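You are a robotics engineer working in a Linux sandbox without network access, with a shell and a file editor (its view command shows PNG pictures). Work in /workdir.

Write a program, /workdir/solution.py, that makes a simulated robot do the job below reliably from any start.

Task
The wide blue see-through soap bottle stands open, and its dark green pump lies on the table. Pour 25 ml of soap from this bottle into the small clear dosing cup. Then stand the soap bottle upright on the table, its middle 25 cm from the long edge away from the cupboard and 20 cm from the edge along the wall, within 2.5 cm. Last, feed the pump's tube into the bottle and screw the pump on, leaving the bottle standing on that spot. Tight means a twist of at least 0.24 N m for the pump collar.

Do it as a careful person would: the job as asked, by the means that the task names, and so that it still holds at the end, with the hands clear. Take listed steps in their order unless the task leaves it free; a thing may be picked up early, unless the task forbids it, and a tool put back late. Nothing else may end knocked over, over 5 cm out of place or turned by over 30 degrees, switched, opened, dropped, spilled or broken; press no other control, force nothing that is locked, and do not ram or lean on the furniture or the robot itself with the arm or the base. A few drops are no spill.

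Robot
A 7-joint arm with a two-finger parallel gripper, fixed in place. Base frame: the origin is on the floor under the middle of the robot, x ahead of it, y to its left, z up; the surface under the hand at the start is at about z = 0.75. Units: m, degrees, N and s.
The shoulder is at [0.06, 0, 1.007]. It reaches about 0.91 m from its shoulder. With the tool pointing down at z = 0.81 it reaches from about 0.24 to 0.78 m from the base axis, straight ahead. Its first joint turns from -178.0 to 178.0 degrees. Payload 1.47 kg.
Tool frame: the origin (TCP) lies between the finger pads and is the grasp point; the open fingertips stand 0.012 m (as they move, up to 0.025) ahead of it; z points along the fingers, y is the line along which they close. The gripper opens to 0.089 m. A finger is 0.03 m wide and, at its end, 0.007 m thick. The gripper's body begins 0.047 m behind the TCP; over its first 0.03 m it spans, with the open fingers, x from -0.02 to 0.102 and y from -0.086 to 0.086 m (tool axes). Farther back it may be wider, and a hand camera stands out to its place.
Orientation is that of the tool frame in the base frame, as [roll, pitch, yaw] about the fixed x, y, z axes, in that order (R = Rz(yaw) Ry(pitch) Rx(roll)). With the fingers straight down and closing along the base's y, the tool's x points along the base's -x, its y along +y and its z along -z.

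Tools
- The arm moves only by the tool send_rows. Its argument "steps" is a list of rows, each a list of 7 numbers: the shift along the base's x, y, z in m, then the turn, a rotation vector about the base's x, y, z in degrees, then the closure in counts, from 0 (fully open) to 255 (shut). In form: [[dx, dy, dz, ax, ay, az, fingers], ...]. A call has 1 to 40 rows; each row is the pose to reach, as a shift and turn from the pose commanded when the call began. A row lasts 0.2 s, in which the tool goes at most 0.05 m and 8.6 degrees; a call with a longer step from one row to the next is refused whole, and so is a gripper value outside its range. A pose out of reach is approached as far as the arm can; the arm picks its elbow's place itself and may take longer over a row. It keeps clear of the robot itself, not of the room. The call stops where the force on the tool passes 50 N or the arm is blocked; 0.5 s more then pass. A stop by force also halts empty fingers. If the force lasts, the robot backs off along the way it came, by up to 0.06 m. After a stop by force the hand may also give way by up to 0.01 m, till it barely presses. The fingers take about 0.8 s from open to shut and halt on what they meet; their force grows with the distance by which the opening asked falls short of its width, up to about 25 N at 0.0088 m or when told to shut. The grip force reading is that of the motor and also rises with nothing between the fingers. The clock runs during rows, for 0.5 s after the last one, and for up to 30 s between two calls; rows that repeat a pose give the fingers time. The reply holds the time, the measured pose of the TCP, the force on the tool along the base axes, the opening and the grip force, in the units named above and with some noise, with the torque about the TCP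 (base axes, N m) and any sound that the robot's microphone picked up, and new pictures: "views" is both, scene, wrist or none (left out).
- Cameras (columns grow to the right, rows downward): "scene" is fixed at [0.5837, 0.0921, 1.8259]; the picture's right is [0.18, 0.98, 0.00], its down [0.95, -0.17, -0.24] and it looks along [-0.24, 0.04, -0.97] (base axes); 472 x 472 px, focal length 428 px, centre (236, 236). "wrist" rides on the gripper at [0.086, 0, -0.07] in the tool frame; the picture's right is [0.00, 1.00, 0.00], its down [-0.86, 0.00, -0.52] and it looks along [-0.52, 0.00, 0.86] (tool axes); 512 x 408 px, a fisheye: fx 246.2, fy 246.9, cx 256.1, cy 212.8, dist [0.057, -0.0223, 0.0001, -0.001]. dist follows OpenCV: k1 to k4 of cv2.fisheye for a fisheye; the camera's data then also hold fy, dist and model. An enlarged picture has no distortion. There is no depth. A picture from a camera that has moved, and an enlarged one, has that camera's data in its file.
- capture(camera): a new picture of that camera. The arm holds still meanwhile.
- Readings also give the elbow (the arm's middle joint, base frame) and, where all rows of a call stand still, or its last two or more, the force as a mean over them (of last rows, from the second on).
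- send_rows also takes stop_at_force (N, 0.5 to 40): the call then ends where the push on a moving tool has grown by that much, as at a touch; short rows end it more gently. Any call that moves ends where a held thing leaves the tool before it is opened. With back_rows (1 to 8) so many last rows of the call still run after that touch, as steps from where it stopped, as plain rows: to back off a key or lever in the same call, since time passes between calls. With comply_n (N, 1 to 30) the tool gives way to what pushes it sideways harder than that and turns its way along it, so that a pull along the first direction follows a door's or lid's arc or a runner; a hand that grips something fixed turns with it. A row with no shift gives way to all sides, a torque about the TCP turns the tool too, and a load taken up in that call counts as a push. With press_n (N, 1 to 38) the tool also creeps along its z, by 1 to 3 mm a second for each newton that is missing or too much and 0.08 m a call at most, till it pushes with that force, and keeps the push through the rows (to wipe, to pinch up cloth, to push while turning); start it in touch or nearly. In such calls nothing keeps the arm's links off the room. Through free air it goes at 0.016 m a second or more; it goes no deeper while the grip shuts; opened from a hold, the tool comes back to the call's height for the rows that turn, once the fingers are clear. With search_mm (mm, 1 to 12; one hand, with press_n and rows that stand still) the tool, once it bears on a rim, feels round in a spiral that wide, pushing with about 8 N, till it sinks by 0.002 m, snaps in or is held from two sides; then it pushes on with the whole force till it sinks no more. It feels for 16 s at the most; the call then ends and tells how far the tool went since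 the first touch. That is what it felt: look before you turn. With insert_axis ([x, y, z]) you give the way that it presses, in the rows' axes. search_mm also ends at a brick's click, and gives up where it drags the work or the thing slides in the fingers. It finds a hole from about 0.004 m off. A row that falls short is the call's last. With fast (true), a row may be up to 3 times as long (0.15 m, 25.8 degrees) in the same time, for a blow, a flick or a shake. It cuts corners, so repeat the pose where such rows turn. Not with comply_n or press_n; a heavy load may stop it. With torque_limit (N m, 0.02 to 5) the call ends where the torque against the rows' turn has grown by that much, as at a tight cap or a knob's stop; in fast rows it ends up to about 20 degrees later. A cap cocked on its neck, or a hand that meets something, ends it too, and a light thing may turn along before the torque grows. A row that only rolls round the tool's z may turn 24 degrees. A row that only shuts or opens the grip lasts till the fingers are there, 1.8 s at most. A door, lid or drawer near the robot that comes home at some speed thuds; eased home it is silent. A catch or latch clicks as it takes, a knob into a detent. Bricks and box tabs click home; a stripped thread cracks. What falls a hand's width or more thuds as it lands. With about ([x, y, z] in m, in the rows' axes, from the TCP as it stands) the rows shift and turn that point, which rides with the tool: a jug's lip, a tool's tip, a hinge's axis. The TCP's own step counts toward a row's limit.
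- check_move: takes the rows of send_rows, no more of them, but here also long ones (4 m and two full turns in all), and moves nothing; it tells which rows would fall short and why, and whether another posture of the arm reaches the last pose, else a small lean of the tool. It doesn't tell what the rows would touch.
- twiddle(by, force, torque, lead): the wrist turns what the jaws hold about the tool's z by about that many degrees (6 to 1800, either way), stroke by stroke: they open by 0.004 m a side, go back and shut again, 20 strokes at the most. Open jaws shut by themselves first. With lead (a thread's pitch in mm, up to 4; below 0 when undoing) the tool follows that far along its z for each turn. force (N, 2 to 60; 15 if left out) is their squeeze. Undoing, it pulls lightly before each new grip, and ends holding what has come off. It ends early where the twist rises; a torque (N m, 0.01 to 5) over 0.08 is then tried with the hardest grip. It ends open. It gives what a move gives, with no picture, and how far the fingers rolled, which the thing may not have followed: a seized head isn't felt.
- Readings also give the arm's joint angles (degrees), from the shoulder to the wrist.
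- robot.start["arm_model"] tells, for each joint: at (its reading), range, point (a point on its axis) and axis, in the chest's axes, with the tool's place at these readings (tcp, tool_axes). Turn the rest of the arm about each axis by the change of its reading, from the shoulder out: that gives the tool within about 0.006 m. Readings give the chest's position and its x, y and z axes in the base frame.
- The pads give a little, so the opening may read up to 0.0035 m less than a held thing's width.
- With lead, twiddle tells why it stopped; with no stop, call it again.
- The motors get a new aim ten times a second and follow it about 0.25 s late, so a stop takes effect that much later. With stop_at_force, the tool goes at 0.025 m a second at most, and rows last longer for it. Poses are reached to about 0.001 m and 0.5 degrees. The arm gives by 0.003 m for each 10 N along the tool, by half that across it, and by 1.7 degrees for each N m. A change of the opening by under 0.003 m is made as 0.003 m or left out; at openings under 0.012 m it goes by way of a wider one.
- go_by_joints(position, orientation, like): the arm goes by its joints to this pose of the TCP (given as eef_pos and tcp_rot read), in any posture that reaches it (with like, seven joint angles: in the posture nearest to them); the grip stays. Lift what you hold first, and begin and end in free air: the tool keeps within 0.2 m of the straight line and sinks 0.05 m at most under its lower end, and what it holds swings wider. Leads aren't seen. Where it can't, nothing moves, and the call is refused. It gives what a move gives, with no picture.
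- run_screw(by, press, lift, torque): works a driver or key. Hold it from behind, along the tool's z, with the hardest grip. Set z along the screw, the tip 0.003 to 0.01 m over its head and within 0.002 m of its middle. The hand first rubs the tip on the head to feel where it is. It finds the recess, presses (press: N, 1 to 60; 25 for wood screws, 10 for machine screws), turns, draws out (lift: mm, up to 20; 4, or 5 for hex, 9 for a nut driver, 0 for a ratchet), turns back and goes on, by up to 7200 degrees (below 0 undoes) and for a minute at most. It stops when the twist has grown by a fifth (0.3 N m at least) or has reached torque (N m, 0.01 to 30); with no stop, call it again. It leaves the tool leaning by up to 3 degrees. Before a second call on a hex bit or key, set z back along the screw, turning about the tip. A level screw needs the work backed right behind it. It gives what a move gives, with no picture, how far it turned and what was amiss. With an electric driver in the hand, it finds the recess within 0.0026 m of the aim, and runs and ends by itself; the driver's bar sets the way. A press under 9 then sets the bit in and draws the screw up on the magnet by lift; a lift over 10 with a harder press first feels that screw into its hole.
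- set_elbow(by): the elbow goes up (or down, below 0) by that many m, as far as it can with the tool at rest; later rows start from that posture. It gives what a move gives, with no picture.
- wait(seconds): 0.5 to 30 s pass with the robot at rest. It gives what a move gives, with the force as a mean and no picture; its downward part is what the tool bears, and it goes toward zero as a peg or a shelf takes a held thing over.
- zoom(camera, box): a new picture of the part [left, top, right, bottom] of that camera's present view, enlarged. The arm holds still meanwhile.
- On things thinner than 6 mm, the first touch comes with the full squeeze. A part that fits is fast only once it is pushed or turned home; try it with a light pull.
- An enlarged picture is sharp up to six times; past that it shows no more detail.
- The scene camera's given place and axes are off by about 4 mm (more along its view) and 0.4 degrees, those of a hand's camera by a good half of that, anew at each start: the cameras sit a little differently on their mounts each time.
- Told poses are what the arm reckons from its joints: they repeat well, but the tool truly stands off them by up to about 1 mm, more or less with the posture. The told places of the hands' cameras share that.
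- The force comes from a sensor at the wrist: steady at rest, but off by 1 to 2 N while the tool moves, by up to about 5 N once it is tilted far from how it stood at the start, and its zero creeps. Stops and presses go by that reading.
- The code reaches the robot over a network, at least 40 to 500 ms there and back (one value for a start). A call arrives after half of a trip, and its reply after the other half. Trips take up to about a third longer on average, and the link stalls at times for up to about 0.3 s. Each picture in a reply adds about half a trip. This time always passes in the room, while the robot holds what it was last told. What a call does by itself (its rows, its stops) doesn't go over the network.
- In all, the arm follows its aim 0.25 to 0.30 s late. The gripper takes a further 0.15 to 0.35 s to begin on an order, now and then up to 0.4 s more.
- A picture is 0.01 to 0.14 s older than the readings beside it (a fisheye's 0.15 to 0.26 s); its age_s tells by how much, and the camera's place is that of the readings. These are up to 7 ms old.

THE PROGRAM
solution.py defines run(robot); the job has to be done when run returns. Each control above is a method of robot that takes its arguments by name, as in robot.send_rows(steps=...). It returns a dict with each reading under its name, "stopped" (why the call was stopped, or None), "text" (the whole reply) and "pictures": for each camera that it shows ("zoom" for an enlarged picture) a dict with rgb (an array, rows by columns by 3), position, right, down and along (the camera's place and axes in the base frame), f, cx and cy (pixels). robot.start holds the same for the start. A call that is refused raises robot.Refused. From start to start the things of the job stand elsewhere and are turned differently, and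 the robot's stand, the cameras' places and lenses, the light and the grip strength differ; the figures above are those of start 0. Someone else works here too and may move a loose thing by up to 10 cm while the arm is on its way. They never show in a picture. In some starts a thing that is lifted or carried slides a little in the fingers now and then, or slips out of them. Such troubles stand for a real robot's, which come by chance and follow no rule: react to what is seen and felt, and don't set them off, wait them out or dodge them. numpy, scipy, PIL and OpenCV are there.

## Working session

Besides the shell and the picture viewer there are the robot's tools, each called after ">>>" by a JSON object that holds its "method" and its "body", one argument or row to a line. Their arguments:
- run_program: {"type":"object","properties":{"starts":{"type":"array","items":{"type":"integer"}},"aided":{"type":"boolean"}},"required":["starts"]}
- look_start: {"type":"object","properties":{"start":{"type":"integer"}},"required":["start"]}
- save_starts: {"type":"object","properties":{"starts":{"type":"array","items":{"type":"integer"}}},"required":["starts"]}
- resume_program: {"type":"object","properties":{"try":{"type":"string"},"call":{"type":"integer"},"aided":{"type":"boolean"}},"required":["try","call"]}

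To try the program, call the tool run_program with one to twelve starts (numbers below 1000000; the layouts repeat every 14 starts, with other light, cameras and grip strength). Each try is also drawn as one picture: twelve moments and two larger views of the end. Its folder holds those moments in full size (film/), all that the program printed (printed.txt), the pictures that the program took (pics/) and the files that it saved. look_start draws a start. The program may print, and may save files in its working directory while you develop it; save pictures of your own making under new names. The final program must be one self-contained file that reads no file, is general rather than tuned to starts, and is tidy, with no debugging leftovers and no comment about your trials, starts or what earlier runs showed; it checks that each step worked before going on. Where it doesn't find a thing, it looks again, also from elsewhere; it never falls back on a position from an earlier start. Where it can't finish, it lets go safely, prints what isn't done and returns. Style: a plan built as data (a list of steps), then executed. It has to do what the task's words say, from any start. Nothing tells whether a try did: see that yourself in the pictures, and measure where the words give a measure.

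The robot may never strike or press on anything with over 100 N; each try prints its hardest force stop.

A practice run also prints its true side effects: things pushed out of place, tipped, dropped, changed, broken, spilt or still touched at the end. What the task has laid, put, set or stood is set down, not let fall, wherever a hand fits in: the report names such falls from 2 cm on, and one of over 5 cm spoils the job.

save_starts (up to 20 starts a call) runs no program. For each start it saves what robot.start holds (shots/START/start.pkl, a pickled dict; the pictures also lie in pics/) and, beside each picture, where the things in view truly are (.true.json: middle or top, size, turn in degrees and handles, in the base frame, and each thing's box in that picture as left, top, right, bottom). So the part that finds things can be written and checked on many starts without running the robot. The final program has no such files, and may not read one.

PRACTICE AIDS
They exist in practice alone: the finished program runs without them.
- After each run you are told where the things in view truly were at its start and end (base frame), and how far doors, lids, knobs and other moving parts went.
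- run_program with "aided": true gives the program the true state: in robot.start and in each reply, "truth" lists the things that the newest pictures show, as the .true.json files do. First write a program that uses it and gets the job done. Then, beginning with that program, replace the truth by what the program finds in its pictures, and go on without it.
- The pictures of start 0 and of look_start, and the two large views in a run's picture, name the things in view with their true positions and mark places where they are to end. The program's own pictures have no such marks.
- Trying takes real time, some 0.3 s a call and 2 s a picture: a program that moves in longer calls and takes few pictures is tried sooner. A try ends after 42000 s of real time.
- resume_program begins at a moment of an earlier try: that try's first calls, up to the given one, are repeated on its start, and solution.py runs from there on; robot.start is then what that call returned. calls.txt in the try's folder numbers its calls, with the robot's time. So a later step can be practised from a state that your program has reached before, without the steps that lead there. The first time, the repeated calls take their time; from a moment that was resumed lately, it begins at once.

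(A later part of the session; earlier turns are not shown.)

```bash
cd /workdir && cat dev/src/e1_hand.py dev/src/e2_job.py dev/src/f_plan.py | tail -n +421; cat dev/xdebug.py
```

```text
        shifts = shifts[(gaps > gaps[0] - 0.002).all(axis=(0, 2))]
        collars = on_table(lie.base, 0.14) + shifts
        room = self.room.distance(collars, PUMP) - 0.25 * np.linalg.norm(collars[:, :2] - MIDDLE, axis=1)
        return shifts[np.argsort(-room)]

    def drag_pump(self):
        """Draws the pump over the table by its tube."""
        lie = self.places[PUMP]
        drags = [(grasp, shift) for shift in self.ways_into_open(lie)[:12:4] for grasp in PUMP.tube_grasps(lie)]
        if not drags:
            raise Trouble("the pump cannot be drawn out either")
        self.arm.open_to(PUMP.tube_opening)
        grasp, shift = drags[self.reach({i: [*PUMP.way_in(grasp), shifted(grasp, shift / 2), shifted(grasp, shift)]
                                         for i, (grasp, shift) in enumerate(drags)}, ignore=PUMP)]
        self.way_out = [self.arm.pose]
        if self.arm.line(grasp, 0.01, stop_at_force=4):
            raise Trouble("the fingers met something on their way to the tube")
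        self.arm.shut()
        self.arm.line(shifted(grasp, shift), 0.01, stop_at_force=6)
        self.arm.open_to(PUMP.tube_opening)
        self.note(PUMP, PUMP.resting(lie.base + self.arm.pose.p - grasp.p, bearing(lie.axis))._replace(side=lie.side))
        self.way_out = PUMP.way_in(self.arm.pose)[:1]

    def feeding(self, azimuth, height):
        """The pose in which the pump's base is so high over the mouth, its tube in the mouth's middle."""
        R = self.holding(0, -UP, hand_axes(azimuth, 38) @ turn(UP, 180)).R
        bend = np.interp(height, *PUMP.JOINTS.T) * self.grip.side
        return Pose(on_table(self.places[BOTTLE].base, BOTTLE.base_height + height) - R @ (self.grip.base + bend), R)

    def feed_tube(self):
        azimuth = self.reach({a: [shifted(self.feeding(a, 0.15), -0.08 * heading(a)), *(self.feeding(a, h) for h in FEED_HEIGHTS)]
                              for a in range(-180, 180, 15)}, ignore=BOTTLE)
        self.way_out = [self.arm.pose]
        for _ in range(2):
            self.check_firm_grip()
            self.locate_bottle()
            self.arm.move(self.feeding(azimuth, FEED_HEIGHTS[0]), 0.015)
        try:
            self.lower_pump(azimuth)
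        except Trouble:
            if self.still_held():
                raise
            print("the pump slipped out of the fingers over the bottle")
        self.let_go(PUMP.opening)
        self.fed, self.seat, self.turned = True, None, 0.0
        self.note_head(HEAD.RESTING)
        back = shifted(self.arm.pose, -0.06 * self.arm.pose.R[:, 2])
        self.way_out = [back, shifted(back, 0.1 * UP)]

    def lower_pump(self, azimuth):
        """Lowers the tube into the bottle in stages, and then the collar onto the neck."""
        for height in FEED_HEIGHTS[1:-1]:
            self.way_out.insert(0, self.arm.pose)
            self.check_firm_grip()
            goal = self.feeding(azimuth, height)
            self.arm.line(goal, 0.01, stop_at_force=3.5)
            if self.arm.pose.p[2] > goal.p[2] + 0.006:
                raise Trouble("the tube caught on the bottle's mouth")
        self.way_out.insert(0, self.arm.pose)
        goal = self.feeding(azimuth, HEAD.RESTING)
        if self.lower(goal) > 0.007:
            self.feel_for_neck()
            if self.lower(Pose(np.r_[self.arm.pose.p[:2], goal.p[2]], goal.R)) > 0.007:
                raise Trouble("the collar does not go over the bottle's neck")

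    def feel_for_neck(self):
        """Taps the collar on the neck's rim, in a widening spiral, till it sinks."""
        rim, lift = self.arm.pose.p[2], 0.005 * UP
        self.arm.nudge([-lift / 2])
        for step in np.diff([0.0006 * math.sqrt(i) * heading(137.5 * i) for i in range(30)], axis=0):
            if self.arm.pose.p[2] < rim - 0.0014:
                return
            self.arm.nudge([lift, lift + step, lift + step, step, step])

    def locate_bottle(self):
        """Confirms the bottle's place, and makes it exact by knowing that it stands on the table."""
        edges = Edges(self.arm.close_up(BOTTLE.balls(self.places[BOTTLE])))
        standing = BOTTLE.resting(self.confirm(BOTTLE, edges).base)
        self.note(BOTTLE, edges.find(BOTTLE, standing, BOTTLE.PLAY_ON_TABLE)[0])

    def note_head(self, height):
        """Notes the pump's head so high over the bottle's mouth."""
        side = self.places[HEAD].side if HEAD in self.places else heading(0)
        self.note(HEAD, Lie(self.places[BOTTLE].base + height * UP, -UP, side))

    def find_bottle(self):
        self.find(BOTTLE)
        if self.fed:
            self.note_head(HEAD.RESTING)
            self.seat = None

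    def inspect(self):
        """Looks from the side where the bottle stands and how high the pump sits on it."""
        self.look_at(self.places[HEAD].base, 0.25, pitch=145)
        head = self.sight(HEAD, self.places[HEAD])
        if head is None:
            self.confirm(BOTTLE)
            self.note_head(HEAD.RESTING)
            head = self.sight(HEAD, self.places[HEAD])
        if head is None:
            self.fed = self.screwed = self.tight = False
            self.forget(HEAD)
            self.miss(PUMP, self.places[BOTTLE].base)
            raise Trouble("the pump is not on the bottle")
        self.note_closed_bottle(head._replace(side=self.places[HEAD].side))     # the nozzle shows well only from above
        self.seat = head.base[2] - self.places[BOTTLE].base[2]

    def grip_collar(self, sweep):
        """Takes the collar from above, with the nozzle between the fingers and room to turn clockwise."""
        def path(lean):
            head = self.places[HEAD]
            azimuth, at = bearing(head.side) + lean, on_table(head.base, BOTTLE.base_height + 0.014)
            turning = [Pose(at, hand_axes(azimuth - a, 90)) for a in range(0, sweep + 1, 30)]
            return [shifted(turning[0], 0.08 * UP), *turning]

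        seat, self.seat = self.seat, None           # after any trouble here the pump is looked at anew
        self.arm.open_to(PUMP.opening)
        for _ in range(3):
            lean = self.reach({lean: path(lean) for lean in (0, 180)}, ignore=HEAD)
            expected, head = self.places[HEAD], self.sight(HEAD, self.places[HEAD])
            if head is None:
                raise Trouble("the pump's head is not where it was")
            self.note_closed_bottle(head)
            if angle_between(head.side, expected.side) < 15:
                break
        above, at = path(lean)[:2]
        self.arm.move(above)
        self.way_out = [above]
        if self.arm.line(at, 0.01, stop_at_force=5):
            raise Trouble("the fingers met something on their way to the collar")
        self.arm.shut()
        if abs(self.arm.opening - PUMP.width) > 0.003:
            self.arm.open_to(PUMP.opening)
            raise Trouble("the fingers did not shut on the collar")
        self.seat = seat
        return self.arm.pose

    def note_closed_bottle(self, head):
        self.note(HEAD, head)
        self.note(BOTTLE, BOTTLE.resting(head.base))

    def release_collar(self, gripped):
        """Takes the load off, lets go, and notes where the hand has taken the pump since the pose `gripped`."""
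        self.arm.follow([self.arm.pose] * 10, press_n=1)
        head = in_room(in_tool(self.places[HEAD], gripped), self.arm.pose)
        self.arm.open_to(PUMP.opening)
        self.note_closed_bottle(Lie(np.r_[head.base[:2], self.places[HEAD].base[2]], -UP, heading(bearing(head.side))))
        self.way_out = [shifted(self.arm.pose, 0.08 * UP)]

    def twist(self, press, angles, **options):
        """Presses the collar down, which holds the bottle to the table, and turns it clockwise through the angles."""
        self.arm.follow([self.arm.pose] * 12, press_n=PRESS)
        pose = self.arm.pose
        return self.arm.follow([Pose(pose.p, turn(UP, -a) @ pose.R) for a in angles], press_n=press, **options)

    def screw_pump(self):
        gripped = self.grip_collar(150)
        stopped = self.twist(PRESS, range(10, 151, 10), torque_limit=0.09)
        self.turned += angle_between(gripped.R[:, 0], self.arm.pose.R[:, 0])
        self.release_collar(gripped)
        if stopped or self.turned > 900:
            self.screwed, self.tight, self.seat, self.tugs = True, False, None, 0

    def ease_collar(self):
        """Turns a collar that has jammed before it is down back again."""
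        self.screwed = False
        gripped = self.grip_collar(0)
        self.twist(PRESS, range(-10, -61, -10))
        self.turned -= 60
        self.release_collar(gripped)

    def tighten(self):
        """Tugs at the collar briskly: the table's drag on the bottle's foot draws it tight."""
        gripped = self.grip_collar(120)
        self.twist(*TUGS[self.tugs], torque_limit=2 * TIGHT)
        self.release_collar(gripped)
        self.tugs += 1

    def try_collar(self):
        """Feels whether the collar withstands the twist that counts as tight; if not, it gets the last tugs again."""
        gripped = self.grip_collar(120)
        self.tight = "torque" in (self.twist(*STEADY, torque_limit=TIGHT) or "")
        self.release_collar(gripped)
        self.seat = None
        if not self.tight:
            self.tugs -= 2
            raise Trouble("the twist did not rise far enough")

    def shift_to_spot(self):
        """Moves the closed bottle by its collar, just clear of the table, back onto its spot."""
        gripped = self.grip_collar(0)
        there = shifted(gripped, np.r_[self.spot - self.places[BOTTLE].base[:2], 0.003])
        self.arm.line(shifted(gripped, 0.003 * UP))
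        self.arm.line(there, 0.01, stop_at_force=5)
        self.arm.line(shifted(self.arm.pose, -0.003 * UP))
        self.release_collar(gripped)
        self.seat = None


# ---------------------------------------------------------------- the plan

Step = namedtuple("Step", "title act due tries")

# The first step that is due is done next, so a step is done again if its result is lost.
PLAN = [
    Step("set down what has slid in the fingers", Job.free_hand, lambda job: job.loose, 8),
    Step("look over the table", Job.look_over_table, lambda job: job.survey is None, 8),
    Step("find the dosing cup", lambda job: job.find(CUP), lambda job: not job.dosed and CUP not in job.places, 6),
    Step("check the hand's camera", Job.check_camera, lambda job: not job.camera_checked, 4),
    Step("measure out the bottle's spot", Job.measure_spot, lambda job: job.spot is None, 3),
    Step("find the soap bottle", Job.find_bottle, lambda job: job.held is not BOTTLE and BOTTLE not in job.places, 8),
    Step("pick up the bottle", Job.take_bottle,
         lambda job: job.held is not BOTTLE and not job.fed and not (job.dosed and job.on_spot(0.012)), 8),
    Step("pour the dose into the cup", Job.pour, lambda job: not job.dosed, 6),
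    Step("stand the bottle on its spot", Job.stand_bottle, lambda job: job.held is BOTTLE, 6),
    Step("find the pump", lambda job: job.find(PUMP), lambda job: not job.fed and job.held is None and PUMP not in job.places, 8),
    Step("pick up the pump", Job.take_pump, lambda job: not job.fed and job.held is None, 10),
    Step("feed the tube into the bottle", Job.feed_tube, lambda job: not job.fed, 8),
    Step("see how the pump sits", Job.inspect, lambda job: job.seat is None, 28),
    Step("ease the jammed collar", Job.ease_collar, lambda job: job.jammed, 3),
    Step("screw the pump down", Job.screw_pump, lambda job: not job.screwed, 14),
    Step("shift the closed bottle back onto its spot", Job.shift_to_spot, lambda job: not job.on_spot(0.008), 14),
    Step("tighten the collar", Job.tighten, lambda job: job.tugs < len(TUGS), 18),
    Step("feel whether the collar is tight", Job.try_collar, lambda job: not job.tight, 4),
]


def attempt(job, title, act, refusal):
    """Does a step and backs out of it; returns whether it worked."""
    try:
        act(job)
        job.withdraw()
        return True
    except (Trouble, refusal) as trouble:
        print(f"{title}: {trouble}")
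        job.recover()
        return False


def give_up(job, title, refusal):
    """Sets down what is in the hand, and tells which parts of the job are left."""
    for by_touch in (False, True):
        attempt(job, "let go", lambda job: job.free_hand(by_touch), refusal)
    if job.held:
        print(f"There is no safe way to set the {job.held.name} down; the hand keeps hold of it.")
    parts = {"pouring the dose": job.dosed, "standing the bottle on its spot": job.on_spot(0.02),
             "feeding the tube in": job.fed, "screwing the pump on tight": job.tight and not job.jammed}
    print(f"Could not {title}. Not done:", "; ".join(part for part, done in parts.items() if not done) or "the last check")


def run(robot):
    job, tries, failed_sides = Job(robot), Counter(), defaultdict(list)
    while step := next((step for step in PLAN if step.due(job)), None):
        tries[step.title] += 1
        job.shunned = failed_sides[step.title]
        if tries[step.title] > step.tries:
            return give_up(job, step.title, robot.Refused)
        if not attempt(job, step.title, step.act, robot.Refused):
            job.shunned.append(job.side)
    if job.dose > DOSE + 3:
        print(f"Not done: the dose is too large, at {job.dose:.1f} ml. The bottle stands closed on its spot.")
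    elif job.dose < DOSE - 2:
        print(f"Done; the soap has not settled, and shows between {job.dose:.1f} and {job.dose_at_most:.1f} ml in the cup.")
    else:
        print(f"Done, with {job.dose:.1f} ml in the cup.")


# ======== development wrapper (never part of the final program)
import pickle, time, os, glob
import builtins
LAST = [None]
def print(*a):
    if __name__ == '__main__': return builtins.print(*a)
    with open('log.txt', 'a') as f: builtins.print(*a, file=f)
    if not str(a[0]).startswith((' ', '==')) and DEBUG.get('loud'): builtins.print(*a)
np.set_printoptions(precision=4, suppress=True, linewidth=200)
NAMES = {CUP: 'dosing cup', BOTTLE: 'soap pump bottle', PUMP: 'pump swivel', HEAD: 'pump swivel'}
THINGS = dict(CUP=CUP, BOTTLE=BOTTLE, PUMP=PUMP, HEAD=HEAD)
TRUTH, FITS, J = {}, [], [None]
class Pk(pickle.Pickler):
    def persistent_id(self, o):
        for k, t in THINGS.items():
            if o is t: return k
        if J[0] is not None and o is J[0].arm.robot: return 'robot'
        if type(o).__name__ in ('Job','Room','Arm','Linkage','Planner','View','Survey'):
            if id(o) in self.seen: return ('ref', id(o))
            self.seen[id(o)] = o
            return ('obj', id(o), type(o).__name__, dict(o.__dict__))
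        if type(o).__name__ in ('Pose','Lie'): return ('nt', type(o).__name__, list(o))
class Un(pickle.Unpickler):
    def persistent_load(self, k):
        if k == 'robot': return self.robot
        if isinstance(k, str): return THINGS[k]
        if k[0] == 'nt': return globals()[k[1]](*k[2])
        if k[0] == 'ref': return self.seen[k[1]]
        o = self.seen[k[1]] = object.__new__(globals()[k[2]]); o.__dict__.update(k[3]); return o
def save(job, name):
    with open(name, 'wb') as f:
        p = Pk(f); p.seen = {}; p.dump(job)
def say(tag):
    r = J[0].arm.reply
    print(f"   {tag} t {r['t']} p {r['eef_pos']} rot {r['tcp_rot']} F {r.get('mean force', r['force'])} T {r['ft_torque']} w {r['grip_width']} {r['finger_force']} {(r['stopped'] or '')[:90]}")
_call = Arm.call
def call(self, control, **k):
    r = LAST[0] = _call(self, control, **k)
    for t in r.get('truth', []): TRUTH[t['name']] = t
    if control == 'send_rows' and (r['stopped'] or 'press_n' in k) and DEBUG.get('moves', 1): say(control + str({a: b for a, b in k.items() if a != 'steps'}))
    return r
Arm.call = call
KEPT = [0]
def keep(view, **k):
    KEPT[0] += 1; d = dict(view.__dict__); d['rgb'] = d['rgb'].astype(np.uint8)
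    pickle.dump(dict(view=d, pose=list(J[0].arm.pose), truth=dict(TRUTH), t=J[0].arm.reply['t'], cam=J[0].arm.camera_error, **k), open(f'keep_{KEPT[0]:03d}.pkl', 'wb'))
_find = Edges.find
def find(self, thing, guess, *reach):
    t0 = time.process_time(); lie, s = _find(self, thing, guess, *reach); t = TRUTH.get(NAMES[thing]); e = ''
    if t:
        c = lie.base + lie.axis * {CUP: 0.024, BOTTLE: -0.067}.get(thing, 0); e = ((c - np.array(t.get('pivot', t['centre']))) * 1000).round(1)
    pose = J[0].arm.pose; g = in_tool(lie, pose)
    if thing.name in DEBUG.get('keep', ()): keep(self.view, thing=[k for k in THINGS if THINGS[k] is thing][0], guess=list(guess), found=list(lie), held=J[0].held is thing, score=s)
    if DEBUG.get('fits', 1):
        print(f"      fit {thing.name} s {s:.2f} moved {((lie.base - guess.base) * 1000).round(1)} err {e}" + (f" grip {(g.base * 1000).round(1)} th {math.degrees(math.atan2(g.axis[0], g.axis[2])):.1f} y {g.axis[1] * 57:.1f} {g.side.round(1)}" if J[0].held is thing else f" side {bearing(lie.side):.0f} ax {lie.axis.round(2)}" if thing in (PUMP, HEAD) else '') + f" {time.process_time() - t0:.1f}s")
    return lie, s
Edges.find = find
_feel = Job.feel_for_neck
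def feel(self):
    t, p = self.arm.reply['t'], self.arm.pose.p; _feel(self); print(f"tapped {(self.arm.reply['t'] - t) / 1.7:.0f} moved {((self.arm.pose.p - p) * 1000).round(1)} az {self.side} F {self.arm.reply['force']}")
Job.feel_for_neck = feel
_read = Job.read_cup
def read_cup(self, confirm=True):
    r = _read(self, confirm)
    print(f"      dose {self.dose:.1f}{"~" * int(self.dose_at_most > self.dose)} t {self.arm.reply['t']} tilt {self.tilt if self.held else 0:.1f}")
    return r
Job.read_cup = read_cup
if DEBUG.get('dry'):
    def dry(job):
        azimuth = job.reach({a: [job.pouring(a, tilt) for tilt in (40, 55, 70, 85, 100)] for a in range(-180, 180, 15)}, ignore=CUP, mind_load=True)
        job.confirm(CUP); job.check_firm_grip(); job.dose = 25
    PLAN[:] = [s._replace(act=dry) if s.title.startswith('pour') else s for s in PLAN]
_attempt = attempt
class Stop(Exception): pass
def attempt(job, title, act, refusal):
    if title == DEBUG.get('stop'): raise Stop
    print(f"== {title} t {job.arm.reply['t']}")
    ok = _attempt(job, title, act, refusal)
    if title.startswith('check the hand'): print('   camera', job.arm.camera_error * 1000)
    if title.startswith(("see how", "screw", "tighten", "ease", "shift", "feel")) and 'pump collar' in TRUTH:
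        job.arm.picture(); b, c, s = TRUTH['soap pump bottle'], TRUTH['pump collar'], TRUTH['pump swivel']
        print(f"   >> seat {job.seat and round(job.seat * 1000, 1)} rel {wrapped(c['yaw'] - b['yaw'] + 90) - 90:.0f} pivot {s['pivot'][2]} off {((np.array(b['centre'][:2]) - job.spot) * 1000).round(0)} tilt {b['tilt']} {c['tilt']} tugs {job.tugs} turned {job.turned:.0f}")
    if title.startswith('measure') and 'table top' in TRUTH and job.spot is not None: print('   spot err', (job.spot - np.array(TRUTH['table top']['top'][:2]) - [-0.22, 0.425]) * 1000)
    if any(title.startswith(k) for k in DEBUG.get('save', ())):
        job.arm.rest(0.5); sv = job.survey
        save(job, f"state_{job.arm.reply['t']:.1f}.pkl"); print(f"   saved {job.arm.reply['t']:.1f}")
    return ok
_Job, _run = Job, run
def run(robot):
    global Job
    if DEBUG.get('resume'):
        f = glob.glob(f"/workdir/runs/{DEBUG['resume']}/state_{DEBUG.get('state', robot.start['t']):.1f}.pkl") or print('NO STATE', robot.start['t'])
        u = Un(open(f[0], 'rb')); u.robot, u.seen = robot, {}; job = u.load(); job.arm.reply = robot.start
    else:
        job = _Job(robot)
    J[0] = job
    for t in robot.start.get('truth', []): TRUTH[t['name']] = t
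    if 'experiment' in globals() and not DEBUG.get('stop') and not DEBUG.get('after'): return experiment(job)
    class Same:
        def __new__(cls, robot): return job
        free_hand = _Job.free_hand
    Job = Same
    try:
        _run(robot)
        if DEBUG.get('after'):
            job.arm.rest(0.5); save(job, f"state_{job.arm.reply['t']:.1f}.pkl"); print(f"   saved {job.arm.reply['t']:.1f}"); raise Stop
    except Stop:
        if 'experiment' in globals(): experiment(job)
    finally: Job = _Job

def quick(job, tag=''):
    v = job.arm.close_up(CUP.balls(job.places[CUP])); e = Edges(v)
    d = CUP.content(job.confirm(CUP, e), v)
    print(f"      level {d:.2f} t {job.arm.reply['t']} {tag}")
    return d
def empty_cup(job):
    """Turns the cup over, so that the report tells how much was in it."""
    arm, base = job.arm, job.places[CUP].base
    def path(a):
        R = hand_axes(a, 50); g = Pose(base + 0.036 * UP, R)
        return [shifted(g, 0.12 * UP - 0.04 * heading(a)), shifted(g, 0.05 * UP - 0.02 * heading(a)), g, shifted(g, 0.1 * UP)] + [Pose(g.p + 0.14 * UP, R @ turn(UP, r)) for r in (0, 60, 120, 180)]
    arm.open_to(WIDEST)
    a = job.reach({a: path(a) for a in range(-180, 180, 30)}, ignore=CUP)
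    P = path(a)
    arm.line(P[1]); arm.line(P[2]); arm.open_to(0.04); say('cup gripped'); arm.line(P[3]); arm.line(P[2]); arm.open_to(WIDEST); arm.line(P[1]); quick(job, 'after lift')
    arm.line(P[2]); arm.open_to(0.04)
    for p in P[3:]: arm.line(p)
    arm.line(Pose(P[-1].p, turn_onto(P[-1].R @ P[2].R.T @ UP, -UP) @ P[-1].R))
    arm.rest(10); arm.picture()

def disc(c, v):
    red, green, blue = np.moveaxis(np.log(v.rgb + 4), -1, 0); y = (green - blue - 1.1 * (red - green)).astype(np.float32)
    hs = np.arange(0.002, 0.04, 0.0001); a = np.radians(np.arange(0, 360, 4)); out = np.c_[np.cos(a), np.sin(a), 0 * a]
    def ringv(dr): return v.sample(y, v.pixels(c.base + hs[:, None, None] * UP + (0.01765 + 0.127 * hs + dr)[:, None, None] * out), 0.)
    h = hs[(ringv(-0.0004) - ringv(0.0004)).mean(1).argmax()]
    return float(np.interp(h + 0.0004, CUP.LEVELS, CUP.MILLILITRES))
def quick(job, tag='', refit=True):
    v = job.arm.close_up(CUP.balls(job.places[CUP]))
    c = job.confirm(CUP, Edges(v)) if refit else job.places[CUP]
    d = CUP.content(c, v); R = v.axes.T @ job.arm.mount.R
    hand = angle_between(R @ [math.cos(math.radians(35)), 0, -math.sin(math.radians(35))], UP)
    print(f"      level {d:.1f} disc {disc(c, v):.1f} hand {hand:.2f} t {job.arm.reply['t']} {tag}")
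    return d

if DEBUG.get('shove'):
    SHOVES = {'find the soap bottle': BOTTLE, 'pick up the bottle': CUP, 'find the pump': PUMP, 'pick up the pump': BOTTLE, 'feed the tube into the bottle': HEAD}
    _attempt2 = attempt
    def attempt(job, title, act, refusal):
        ok = _attempt2(job, title, act, refusal)
        if ok and title in SHOVES:
            thing = SHOVES.pop(title); rnd = np.random.default_rng(int(job.arm.reply['t'] * 10)); lie = job.places[thing]
            saved = dict(job.room.things); job.room.things.pop(thing)
            if thing is HEAD: job.room.things.pop(BOTTLE)
            for _ in range(200):
                d = rnd.choice([0.025, 0.04, 0.065, 0.1]) * heading(rnd.uniform(0, 360)); p = lie.base + d
                free = all(job.room.distance(on_table(p + k * lie.axis * [1, 1, 0], 0.05)[None])[0] > 0.045 and job.room.distance(on_table(p, 0.1)[None])[0] > 0.08 for k in (0, 0.06, 0.12))
                if free and beyond(job.edges, p) < -0.07 and 0.33 < np.linalg.norm(p[:2]) < 0.72: break
            else: d = np.zeros(3)
            job.room.things = saved; job.note(thing, lie._replace(base=lie.base + d))
            if thing is HEAD: job.note(BOTTLE, job.places[BOTTLE]._replace(base=job.places[BOTTLE].base + d))
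            if title in ('pick up the pump', 'feed the tube into the bottle'): job.spot = job.spot + d[:2]
            print(f"SHOVE {thing.name} {(d * 1000).round()}")
        return ok
```

```bash
cd /workdir && cat dev/t16.py; echo ------; cat dev/t18.py; echo ------; sed -n 735,790p dev/cand.py; cat runs/086_start157/printed.txt | tail -20
```

```text
"""Offline: how often a dropped pump can be picked up, in rooms surveyed in real tries."""
import sys, pickle, glob, json, importlib.util, numpy as np
from PIL import Image
from multiprocessing import Pool
from collections import Counter
from t15 import CUPS
TOP = {0: (.7, .025), 1: (.7, -.075), 2: (.75, .025), 3: (.75, -.025), 4: (.7, -.075), 5: (.7, -.025), 6: (.75, -.025), 7: (.7, .025), 8: (.7, -.025), 9: (.7, .025), 10: (.7, -.025), 11: (.7, -.025), 12: (.7, -.025), 13: (.7, .025)}
BOT = {0: (.389, .142), 13: (.276, .19), 1: (0.567, -0.013), 2: (0.521, 0.189), 3: (0.397, 0.227), 4: (0.541, 0.112), 5: (0.665, 0.468), 6: (0.41, 0.057), 7: (0.615, 0.453), 8: (0.31, 0.141), 9: (0.577, 0.412), 10: (0.319, 0.225), 11: (0.471, 0.085), 12: (0.393, 0.07)}
def load(file):
    spec = importlib.util.spec_from_file_location('s', file); s = importlib.util.module_from_spec(spec); spec.loader.exec_module(s); return s
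def world(s, k):
    run = [r for r in sorted(glob.glob('/workdir/runs/08[56]_start*')) if int(r.split('start')[1]) % 14 == k][-1]; views = []
    for f in [f for f in sorted(glob.glob(run + '/pics/*.json')) if 'zoom' not in f and 'true' not in f and '/000_' not in f][:11]:
        d = json.load(open(f)); d['rgb'] = np.array(Image.open(f[:-4] + 'png').convert('RGB')); views.append(s.View(d))
    class R:
        class Refused(Exception): pass
        start = pickle.load(open('/workdir/shots/0/start.pkl', 'rb')); log = []
        def go_by_joints(self, position, like, orientation):
            self.log.append(np.array(like)); return dict(stopped=None, eef_pos=position, tcp_rot=orientation, grip_width=0.05, **{'joint angles': like})
    j = s.Job(R()); j.survey = s.Survey(views); j.edges = j.survey.edges; j.room.wall = j.edges[1]; j.room.set_clutter(j.survey.heights())
    j.spot = np.add(TOP[k], (-0.22, 0.425))
    j.note(s.CUP, s.CUP.resting(CUPS[k])); j.note(s.BOTTLE, s.BOTTLE.resting(BOT[k])); j.note(s.BOTTLE, s.BOTTLE.resting(j.spot))
    home = s.PUMP.resting(np.add(TOP[k], (-0.047, 0.197)), 90); j.note(s.PUMP, home); j.forget(s.PUMP)
    return j, home
def drops(s, j, home, k, n):
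    rnd = np.random.default_rng(k)
    while n:
        c = home.base[:2] + rnd.uniform(0, 0.9) * (j.spot - home.base[:2]) + rnd.normal(0, 0.06, 2); a = rnd.uniform(-180, 180)
        lie = s.PUMP.resting(c - 0.03 * s.heading(a)[:2], a); b = s.PUMP.balls(lie); b[:, 2] = 0.80
        if (j.room.distance(b[:, :3]) > [0.008, 0.008, 0, 0, 0, 0]).all() and s.beyond(j.edges, lie.base) < -0.03: n -= 1; yield lie
def one(a):
    file, k = a; s = load(file); j, home = world(s, k); out = []
    def can(lie):
        return bool(j.arm.planner.choices({p: s.PUMP.way_in(s.PUMP.grasp(lie, p)) for p in s.PUMP.grasps}, j.arm.q, s.hand_balls(0.05), s.PUMP))
    for lie in drops(s, j, home, k, 25):
        r = 'ok'
        if not can(lie):
            things = dict(j.room.things); j.room.things.pop(s.BOTTLE); r = 'bottle'
            if not can(lie):
                j.room.things = {}; c = j.room.clutter; j.room.clutter = None; r = 'other' if can(lie) else 'reach/wall'; j.room.clutter = c
            j.room.things = things
        out.append((k, r, lie.base[:2].round(2), round(s.bearing(lie.axis))))
    return out
if __name__ == '__main__':
    rows = sum(Pool(2).map(one, [(sys.argv[1], k) for k in range(14)], 1), [])
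    print(Counter(r[1] for r in rows)); print(Counter((r[0], r[1]) for r in rows if r[1] != 'ok'))
    print([r for r in rows if r[1] == 'reach/wall'][:12])
------
from t16 import *
import builtins
def one(a):
    file, k = a; s = load(file); s.print = lambda *a: None; j, home = world(s, k); out = []
    def line(goal, *a, **kw):
        j.arm.hop(j.arm.linkage.solve(goal.p, goal.R, j.arm.q[None], 40)[0][0])
    def open_to(w): j.arm.reply = dict(j.arm.reply, grip_width=w)
    j.arm.line, j.arm.open_to = line, open_to; open_to(0.05)
    def can(lie):
        return bool(j.arm.planner.choices({p: s.PUMP.way_in(s.PUMP.grasp(lie, p)) for p in s.PUMP.grasps}, j.arm.q, s.hand_balls(0.05), s.PUMP))
    heights, start = j.room.heights.copy(), j.arm.reply
    for lie in [l for l in drops(s, j, home, k, 60) if not can(l)]:
        j.room.set_clutter(heights.copy()); j.note(s.PUMP, lie); j.arm.reply = start; r = 'never'
        for n in range(1, 6):
            try: j.drag_pump(); j.withdraw()
            except s.Trouble as t: r = str(t)[:20]; continue
            if can(j.places[s.PUMP]): r = n; break
            r = 'never'
        out.append((k, r))
    return out
if __name__ == '__main__':
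    rows = sum(Pool(2).map(one, [(sys.argv[1], k) for k in range(14)], 1), [])
    print(Counter(r[1] for r in rows))
------


class Pump(Thing):
    """Measured from the top of its collar toward the tip of its tube, which bends to its `side`."""

    name = "pump"
    STEM = [[(-32.9, 7.6), (-22.5, 7.6)], [(-18.5, 4.75), (-16.8, 4.75)], [(-15, 3.8), (-9, 3.8)]]
    shape = Shape(STEM + [[(-7.4, 4), (-7.4, 8.25), (-2, 8.25)], [(1, 11), (1, 13.5), (21.6, 13.5), (21.6, 6)],
                          [(24, 5.5), (31.8, 5.5)], [(31.8, 5.5), (35.4, 3.6)], [(35.4, 3.6), (42.6, 3.6)], [(42.6, 3.6), (46.1, 2.2)]],
                  bands=[(21.6, 13.5), (1, 13.5), (-7.4, 8.25), (-21.5, 7.6), (-32.9, 7.6)], spacing=1.5)
    JOINTS = np.array([(46, 0), (81, 0), (106, 1.1), (125.9, 4.2)]) / 1000      # of the tube, along and across
    TUBE = [Shape([[(0, 2.12), (35, 2.12)]]), Shape([[(0, 2.12), (25, 2.12)]]),
            Shape([[(0, 2.12), (20.1, 2.12)]], bands=[(20.1, 2.12)] * 5)]
    girth = [(-0.026, 0.02), (0.012, 0.018), (0.045, 0.012), (0.07, 0.012), (0.095, 0.012), (0.118, 0.012)]
    marks = marks([(s, 0, 13) for s in (-28, -5, 5, 15, 30)] + [(10, -8, 13), (10, 8, 13)]
                  + [(s, 0, 22) for s in range(45, 120, 18)],
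                  [(s, w, 13) for s in (-10, 15, 45, 75, 105) for w in (-25, 25)] + [(-55, 0, 13)])
    headings = range(0, 360, 5)
    base_height, slope = 0.013, 6.6
    width, opening, tube_opening = 0.0274, 0.05, 0.024
    play = (0.015, 0.015, 0.005, 5, 5, 10, 180)
    play_in_hand, loose_at = (0.014, 0.004, 0.014, 4, 20, 4, 0), (0.01, 20)
    grasps = {45: 0, 55: 3, 75: 12, 95: 12, 115: 12}            # pitch: handicap

    def settled(self, lie):
        level = unit(np.cross(UP, lie.axis))
        return lie._replace(side=math.copysign(1, level @ lie.side) * level)

    def outline(self, lie, eye):
        joints = [lie.base + along * lie.axis + across * lie.side for along, across in self.JOINTS]
        tube = [shape.outline(a, unit(b - a), eye) for shape, a, b in zip(self.TUBE, joints, joints[1:])]
        return joined(super().outline(lie, eye), *tube)

    def grasp(self, lie, pitch):
        return Pose(on_table(lie.base + 0.004 * lie.axis, 0.0295), hand_axes(bearing(lie.axis), pitch))

    def tube_grasps(self, lie):
        """Ways to take it by its tube, from either end."""
        return [Pose(on_table(lie.base + along * lie.axis, 0.032), hand_axes(bearing(lie.axis) + about, pitch))
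                for along in (0.06, 0.09, 0.12) for about in (0, 180) for pitch in (40, 65, 90, 115)]

    def way_in(self, grasp):
        return [shifted(grasp, -back * grasp.R[:, 2]) for back in (0.14, 0.05, 0.02, 0)]


class PumpHead(Thing):
    """What shows of the pump when it sits on the bottle; its nozzle points to its `side`."""

    name = "pump's head"
    shape = Shape([[(-40, 6), (-38.5, 8.7), (-36, 9.4), (-33.5, 8.4)], [(1, 13.5), (21.6, 13.5)]] + Pump.STEM,
                  bands=[(21.6, 13.5), (1, 13.5)], spacing=1.5)
    NOZZLE = Shape([[(10, 7.0), (15, 5.4)], [(15, 5.4), (21, 4.1)], [(21, 4.1), (35, 2.9)]], spacing=1.5)
    TOP = np.array([(-9.4, 0), (-6, 7.2), (0, 9.4), (15, 5.4), (35, 2.9), (36, 0)]) / 1000     # half widths along the nozzle
    girth = [(-0.03, 0.038), (0.012, 0.018)]
    play, good_fit = (0.012, 0.012, 0.008, 0, 0, 0, 180), 0.42
    RESTING = 0.007                                             # its base over the bottle's mouth before it is screwed down
pour the dose into the cup: the dosing cup is not where it was
feed the tube into the bottle: a move did not arrive: the held thing left the tool; the commanded pose is now the measured one
the pump slipped out of the fingers
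pick up the pump: the arm finds no free way there
pick up the pump: the arm finds no free way there
pick up the pump: the arm finds no free way there
pick up the pump: the arm finds no free way there
pick up the pump: the arm finds no free way there
pick up the pump: the arm finds no free way there
pick up the pump: the arm finds no free way there
Could not pick up the pump. Not done: feeding the tube in; screwing the pump on tight
```

```bash
cd /workdir && cat dev/src/c_arm.py; cat dev/src/b_plan.py | head -190
```

```text
# ---------------------------------------------------------------- the robot

ROW_TIME = 0.2


class View:
    """A picture with its camera."""

    def __init__(self, picture):
        self.rgb = np.asarray(picture["rgb"], np.float32)
        self.position = np.array(picture["position"], float)
        self.axes = unit([picture["right"], picture["down"], picture["along"]])
        self.focal = np.array([picture["f"], picture.get("fy", picture["f"])])
        self.centre = np.array([picture["cx"], picture["cy"]])
        self.bend = picture["dist"] if picture.get("model") == "fisheye" else None
        self.size = np.array(self.rgb.shape[1::-1])

    def pixels(self, X):
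        c = (np.asarray(X) - self.position) @ self.axes.T
        if self.bend is None:
            return self.centre - 0.5 + self.focal * c[..., :2] / np.maximum(c[..., 2:], 1e-6)
        r = np.maximum(np.linalg.norm(c[..., :2], axis=-1, keepdims=True), 1e-9)
        return self.centre - 0.5 + self.focal * c[..., :2] / r * self.bent(np.arctan2(r, c[..., 2:]))

    def bent(self, a):
        return a * np.polyval([*self.bend[::-1], 1], np.minimum(a, 1.4) ** 2)

    def rays(self):
        """The direction in which each pixel looks."""
        xy = (np.dstack(np.meshgrid(*map(np.arange, self.size))) + 0.5 - self.centre) / self.focal
        if self.bend is None:
            return unit(np.concatenate([xy, np.ones_like(xy[..., :1])], axis=-1)) @ self.axes
        r = np.maximum(np.linalg.norm(xy, axis=-1, keepdims=True), 1e-9)
        angles = np.linspace(0, 1.5, 300)
        a = np.interp(r, self.bent(angles), angles)
        return np.concatenate([xy / r * np.sin(a), np.cos(a)], axis=-1) @ self.axes

    def on_table(self):
        """Where each pixel's ray meets the table's plane."""
        rays = self.rays()
        return self.position + rays * (TABLE_Z - self.position[2]) / np.minimum(rays[..., 2:], -1e-3)

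    def sample(self, image, uv, outside=np.nan):
        """Values of an image of this view's size at the pixels uv."""
        flat = np.asarray(uv, np.float32).reshape(-1, 2)
        rows = np.resize(flat, (len(flat) // 1024 + 1, 1024, 2))
        values = cv2.remap(image, rows, None, cv2.INTER_LINEAR, borderValue=(outside,) * 4)
        return values.reshape(-1, *image.shape[2:])[:len(flat)].reshape(*np.shape(uv)[:-1], *image.shape[2:])


class Arm:
    """The robot's controls in terms of poses and postures."""

    def __init__(self, robot, room):
        self.robot = robot
        self.linkage = Linkage(robot.start)
        self.planner = Planner(self.linkage, room)
        self.closure = 0
        self.reply = robot.start
        self.lens = View(robot.start["pictures"]["wrist"])
        self.mount = Pose((self.lens.position - self.pose.p) @ self.pose.R, self.lens.axes @ self.pose.R)
        self.camera_error = np.zeros(3)         # how far the hand's camera sits from its told place

    @property
    def pose(self):
        return Pose(np.array(self.reply["eef_pos"]), Rotation.from_euler("xyz", self.reply["tcp_rot"], degrees=True).as_matrix())

    @property
    def q(self):
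        return np.array(self.reply["joint angles"])

    @property
    def opening(self):
        return self.reply["grip_width"]

    def call(self, control, **arguments):
        reply = getattr(self.robot, control)(**arguments)
        if "eef_pos" in reply:
            self.reply = reply
        return reply

    def follow(self, poses, **options):
        """Goes through the poses, a row each; returns why it stopped early, or None."""
        for i in range(0, len(poses), 40):
            here = self.pose
            rows = [[*(pose.p - here.p).tolist(), *Rotation.from_matrix(pose.R @ here.R.T).as_rotvec(degrees=True).tolist(),
                     self.closure] for pose in poses[i:i + 40]]
            stopped = self.call("send_rows", steps=rows, **options)["stopped"]
            if stopped:
                return stopped
        return None

    def nudge(self, shifts):
        """Shifts the commanded pose, a row for each shift."""
        self.call("send_rows", steps=[[*shift.tolist(), 0, 0, 0, self.closure] for shift in shifts])

    def line(self, goal, stride=0.03, **options):
        """Goes straight to a pose, easing in and out."""
        here = self.pose
        spin = math.degrees(Rotation.from_matrix(goal.R @ here.R.T).magnitude())
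        count = math.ceil(1.5 * max(np.linalg.norm(goal.p - here.p) / stride, spin / 6, 0.1))
        s = np.arange(1, count + 1) / count
        return self.follow(between(here, goal, s * s * (3 - 2 * s)), **options)

    def move(self, goal, stride=0.03):
        """A straight move that nothing may stop."""
        stopped = self.line(goal, stride)
        if stopped or np.linalg.norm(self.pose.p - goal.p) > 0.006:
            raise Trouble(f"a move did not arrive: {stopped}")

    def travel(self, q_goal, tool_balls, upright=None):
        """Goes through free air to a posture; returns whether it got there."""
        route = self.planner.route(self.q, q_goal, tool_balls, upright)
        if route is None:
            return False
        for q_from, q_to in zip([self.q, *route], route):
            hops = math.ceil(max(np.abs((q_to - q_from) / [50, 40, 50, 50, 50, 50, 120]).max(), 0.01))
            for i in range(1, hops + 1):
                if not self.hop(q_from + (q_to - q_from) * i / hops):
                    return False
        return True

    def hop(self, q):
        pose = self.linkage.pose(q)
        try:
            reply = self.call("go_by_joints", position=pose.p.tolist(), like=q.tolist(),
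                              orientation=Rotation.from_matrix(pose.R).as_euler("xyz", degrees=True).tolist())
        except self.robot.Refused:
            return False
        if reply["stopped"]:
            raise Trouble(f"a move did not arrive: {reply['stopped']}")
        return True

    def open_to(self, width):
        self.closure = int(round(255 * (1 - min(width, WIDEST) / WIDEST)))
        self.call("send_rows", steps=[[0, 0, 0, 0, 0, 0, self.closure]])

    def shut(self):
        self.open_to(0.0)

    def rest(self, seconds):
        self.call("wait", seconds=seconds)

    def overview(self):
        return View(self.call("capture", camera="scene")["pictures"]["scene"])

    def picture(self):
        return self.corrected(self.call("capture", camera="wrist")["pictures"]["wrist"])

    def close_up(self, balls):
        """An enlarged picture from the hand's camera that takes in these balls."""
        pose, lens = self.pose, self.lens
        lens.position, lens.axes = pose.p + pose.R @ self.mount.p, self.mount.R @ pose.R.T
        middles = lens.pixels(balls[:, :3])
        radii = lens.focal[0] * np.arctan((balls[:, 3:] + 0.008) / np.linalg.norm(balls[:, :3] - lens.position, axis=1, keepdims=True))
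        low, high = (middles - radii).min(axis=0), (middles + radii).max(axis=0)
        half = np.clip((high - low).max() / 2, 42, 190)
        u, v = np.clip((low + high) / 2, half, lens.size - half)
        box = [int(u - half), int(v - half), int(u + half), int(v + half)]
        return self.corrected(self.call("zoom", camera="wrist", box=box)["pictures"]["zoom"])

    def corrected(self, picture):
        view = View(picture)
        view.position -= self.pose.R @ self.camera_error
        return view

# ---------------------------------------------------------------- postures and clearance

WIDEST = 0.0888
MAST = np.array([-0.11, 0.168])      # the post on the robot's stand
MAST_RADIUS = 0.03


def hand_balls(opening):
    """Balls (x, y, z, radius) in the tool's frame that cover the hand and its camera."""
    pairs = [(0.028, -0.078, 0.038), (0.062, -0.050, 0.028), (opening / 2 + 0.006, -0.002, 0.018)]
    return np.array([[0, 0, -0.125, 0.048], [-0.04, 0, -0.10, 0.025], [0.086, 0, -0.072, 0.026], [0.06, 0, -0.115, 0.022],
                     *([0, side * y, z, radius] for y, z, radius in pairs for side in (-1, 1))])


class Linkage:
    """Forward and inverse kinematics of the arm, for many postures at once."""

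    def __init__(self, start):
        model, chest = start["arm_model"], np.array(start["chest position"])
        self.zero, self.limits = np.array(model["at"]), np.array(model["range"])
        self.points, self.axes = np.array(model["point"]) + chest, unit(model["axis"])
        self.tool = Pose(np.array(model["tcp"]) + chest,
                         Rotation.from_matrix(np.array(model["tool_axes"]).T).as_matrix())
        self.shoulder = self.points[1]

    def forward(self, q):
        """Tool places, tool axes, joint places and joint axes of the postures q."""
        q = np.atleast_2d(q)
        R, shift = np.tile(np.eye(3), (len(q), 1, 1)), np.zeros((len(q), 3))
        points, axes = np.empty((len(q), 7, 3)), np.empty((len(q), 7, 3))
        for i in range(7):
            points[:, i], axes[:, i] = R @ self.points[i] + shift, R @ self.axes[i]
            a = np.radians(q[:, i] - self.zero[i])[:, None, None]
            k = np.cross(np.eye(3), self.axes[i])
            R = R @ (np.eye(3) + np.sin(a) * k + (1 - np.cos(a)) * (k @ k))
            shift = points[:, i] - R @ self.points[i]
        return R @ self.tool.p + shift, R @ self.tool.R, points, axes

    def pose(self, q):
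        p, R = self.forward(q)[:2]
        return Pose(p[0], R[0])

    def solve(self, p, R, q, rounds):
        """Postures near q that reach the poses (p, R), and which of them do."""
        for _ in range(rounds):
            here, axes_here, points, axes = self.forward(q)
            spin = Rotation.from_matrix(R @ axes_here.transpose(0, 2, 1)).as_rotvec()
            miss = np.hstack([p - here, 0.3 * spin])
            size = np.linalg.norm(miss, axis=1)
            J = np.concatenate([np.cross(axes, here[:, None] - points), 0.3 * axes], axis=2)
            wish = miss * np.minimum(1, 0.1 / (size + 1e-9))[:, None]
            step = J @ np.linalg.solve(J.transpose(0, 2, 1) @ J + 3e-4 * np.eye(6), wish[..., None])
            q = np.clip(q + np.degrees(step[..., 0]), *self.limits.T)
        return q, size < 0.001

    def slack(self, q):
        return np.minimum(q - self.limits[:, 0], self.limits[:, 1] - q).min(axis=-1)

    def balls(self, q, tool_balls):
        """Middles and radii of balls that cover the arm (first eight) and the hand."""
        p, R, points, _ = self.forward(q)
        shoulder, upper, elbow, wrist, flange = (points[:, i] for i in (1, 2, 3, 5, 6))
        motor = flange - 0.09 * R[:, :, 2]
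        arm = [(shoulder + upper) / 2, elbow, 0.7 * elbow + 0.3 * wrist, 0.45 * elbow + 0.55 * wrist,
               0.2 * elbow + 0.8 * wrist, wrist, motor, flange - 0.03 * R[:, :, 2]]
        hand = p[:, None] + tool_balls[:, :3] @ R.transpose(0, 2, 1)
        radii = np.r_[0.075, 0.09, 0.085, 0.08, 0.065, 0.07, 0.06, 0.048, tool_balls[:, 3]]
        return np.concatenate([np.stack(arm, axis=1), hand], axis=1), radii


class Room:
    """What the arm has to keep clear of: table, wall, mast, clutter and the things of the job."""

    CELL = 0.01
    LOW, HIGH = np.array([0.1, -0.7, TABLE_Z]), np.array([1.1, 0.8, TABLE_Z + 0.4])

    def __init__(self):
        self.wall = (np.array([0.0, 1.0]), 0.52)        # outward normal and offset; cautious till seen
        self.unseen_top = TABLE_Z + 0.17                # how high things may stand till they are seen
        self.heights, self.clutter = np.inf, None
        self.things = {}                                # thing: balls that cover it

    @classmethod
    def grid(cls, cell):
        x, y = np.meshgrid(*(np.arange(low, high + cell / 2, cell) for low, high in zip(cls.LOW[:2], cls.HIGH[:2])), indexing="ij")
        return np.dstack([x, y, np.full_like(x, TABLE_Z)])

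    def set_clutter(self, heights):
        levels = (np.arange(round((self.HIGH[2] - self.LOW[2]) / self.CELL) + 1) - 0.5) * self.CELL
        solid = (levels <= heights[..., None]) & (heights[..., None] > 0)
        solid[0, 0, 0] = True
        self.heights, self.unseen_top = heights, TABLE_Z
        self.clutter = ndimage.distance_transform_edt(~solid) * self.CELL - self.CELL / 2

    def put(self, thing, balls):
        """Makes a thing an obstacle of its own, and no longer part of the clutter."""
        self.things[thing] = balls
        gaps = np.linalg.norm(self.grid(self.CELL)[..., None, :2] - balls[:, :2], axis=-1) - balls[:, 3]
        self.set_clutter(np.where(gaps.min(axis=-1) < 0.018, 0.0, self.heights))

    def distance(self, X, ignore=None):
        """Distance of the points X from the nearest obstacle."""
        d = np.minimum(X[..., 2] - self.unseen_top, self.wall[1] - X[..., :2] @ self.wall[0])
        d = np.minimum(d, np.linalg.norm(X[..., :2] - MAST, axis=-1) - MAST_RADIUS)
        if self.clutter is not None:
            cells = np.moveaxis((X - self.LOW) / self.CELL, -1, 0)
            d = np.minimum(d, ndimage.map_coordinates(self.clutter, cells, order=1, cval=1.0))
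        for thing, balls in self.things.items():
            for ball in balls if thing is not ignore else ():
                d = np.minimum(d, np.linalg.norm(X - ball[:3], axis=-1) - ball[3])
        return d


Choice = namedtuple("Choice", "cost key q")


class Planner:
    """Picks postures for straight moves, and routes through free air between postures."""

    def __init__(self, linkage, room):
        self.linkage, self.room = linkage, room
        self.random = np.random.default_rng(1)

    def clearance(self, q, tool_balls, ignore=None):
        X, radii = self.linkage.balls(q, tool_balls)
        free = (self.room.distance(X, ignore) - radii).min(axis=1)
        shoulder = self.linkage.shoulder
        far, far_radii = X[:, 5:], radii[5:]
        column = np.hypot(np.linalg.norm(far[..., :2] - shoulder[:2], axis=-1), np.maximum(far[..., 2] - shoulder[2], 0))
        upper_arm = np.linalg.norm(far - X[:, :1], axis=-1)
        return np.minimum(free, (np.minimum(column - 0.06, upper_arm - 0.05) - far_radii).min(axis=1))

    def choices(self, paths, q_now, tool_balls, ignore=None, seeds=24):
        """Ranks the paths ({key: poses}, all equally long) with a posture to begin each in."""
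        keys = [key for key in paths for _ in range(seeds)]
        p = np.array([[pose.p for pose in paths[key]] for key in keys])
        R = np.array([[pose.R for pose in paths[key]] for key in keys])
        q = self.random.uniform(-1, 1, (len(keys), 7)) * [25, 25, 15, 35, 130, 80, 170] + [0, 20, 0, 105, 0, 30, 0]
        q[:, 0] += np.degrees(np.arctan2(p[:, 0, 1], p[:, 0, 0] - self.linkage.shoulder[0]))
        q[::seeds] = q_now
        first, good = self.linkage.solve(p[:, 0], R[:, 0], q, 40)
        q, free, slack, effort = first, np.inf, np.inf, 0.0
        for i in range(p.shape[1]):
            before = q
            q, reached = self.linkage.solve(p[:, i], R[:, i], q, 8)
            good &= reached & (np.abs(q - before).max(axis=1) < 45)
            effort = effort + np.abs(q - before).max(axis=1)
            free = np.minimum(free, self.clearance(q, tool_balls, ignore))
            slack = np.minimum(slack, self.linkage.slack(q))
        good &= (free > 0.002) & (slack > 4)
        cost = (np.maximum(0, 0.04 - free) * 100 + np.maximum(0, 25 - slack) / 8 + np.abs(first[:, 2]) / 50
                + effort / 150 + np.abs(first - q_now) @ [1, 1, 1, 1, 1, 1, 0.4] / 200)
        return [Choice(cost[i], keys[i], first[i]) for i in np.argsort(cost) if good[i]]

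    def route(self, q_from, q_to, tool_balls, upright=None):
        """Postures to pass on the way, or None. `upright` is (direction in the tool, greatest tilt)."""
        ends = self.clearance(np.array([q_from, q_to]), tool_balls)
        shares = np.linspace(0, 1, 14)[:, None]
        needed = np.minimum(0.015, ends.min() - 0.004)

        def judge(vias):
            nodes = np.concatenate([np.tile(q_from, (len(vias), 1, 1)), vias, np.tile(q_to, (len(vias), 1, 1))], axis=1)
            legs = np.diff(nodes, axis=1)
            q = (nodes[:, :-1, None] + shares * legs[:, :, None]).reshape(-1, 7)
            free = self.clearance(q, tool_balls).reshape(len(vias), -1)
            fault = np.maximum(0, needed - free).max(axis=1) * 100
            if upright is not None:
                tilt = np.degrees(np.arccos(np.clip(self.linkage.forward(q)[1][:, 2] @ upright[0], -1, 1)))
                fault += np.maximum(0, tilt.reshape(len(vias), -1) - upright[1]).max(axis=1) / 10
            length = np.linalg.norm(legs * [2, 2, 1, 1.5, 1, 1, 0.5], axis=2).sum(axis=1)
            return 20 * fault + 60 * np.maximum(0, 0.04 - free).mean(axis=1) + length / 200, fault, free.min(axis=1)

        best = q_from + np.array([[1 / 3], [2 / 3]]) * (q_to - q_from)
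        cost, fault, free = (value[0] for value in judge(best[None]))
        if fault == 0 and free >= min(0.03, ends.min() - 0.002):
            return [q_to]
        for spread in (30, 30, 20, 20, 12, 12, 8, 8, 4, 4):
            vias = best + self.random.normal(0, 1, (120, 2, 7)) * self.random.uniform(0.2, 1, (120, 1, 1)) * spread
            vias = np.clip(vias, self.linkage.limits[:, 0] + 6, self.linkage.limits[:, 1] - 6)
            costs, faults, _ = judge(vias)
            if costs.min() < cost:
                best, cost, fault = vias[costs.argmin()], costs.min(), faults[costs.argmin()]
        return [*best, q_to] if fault == 0 else None
```

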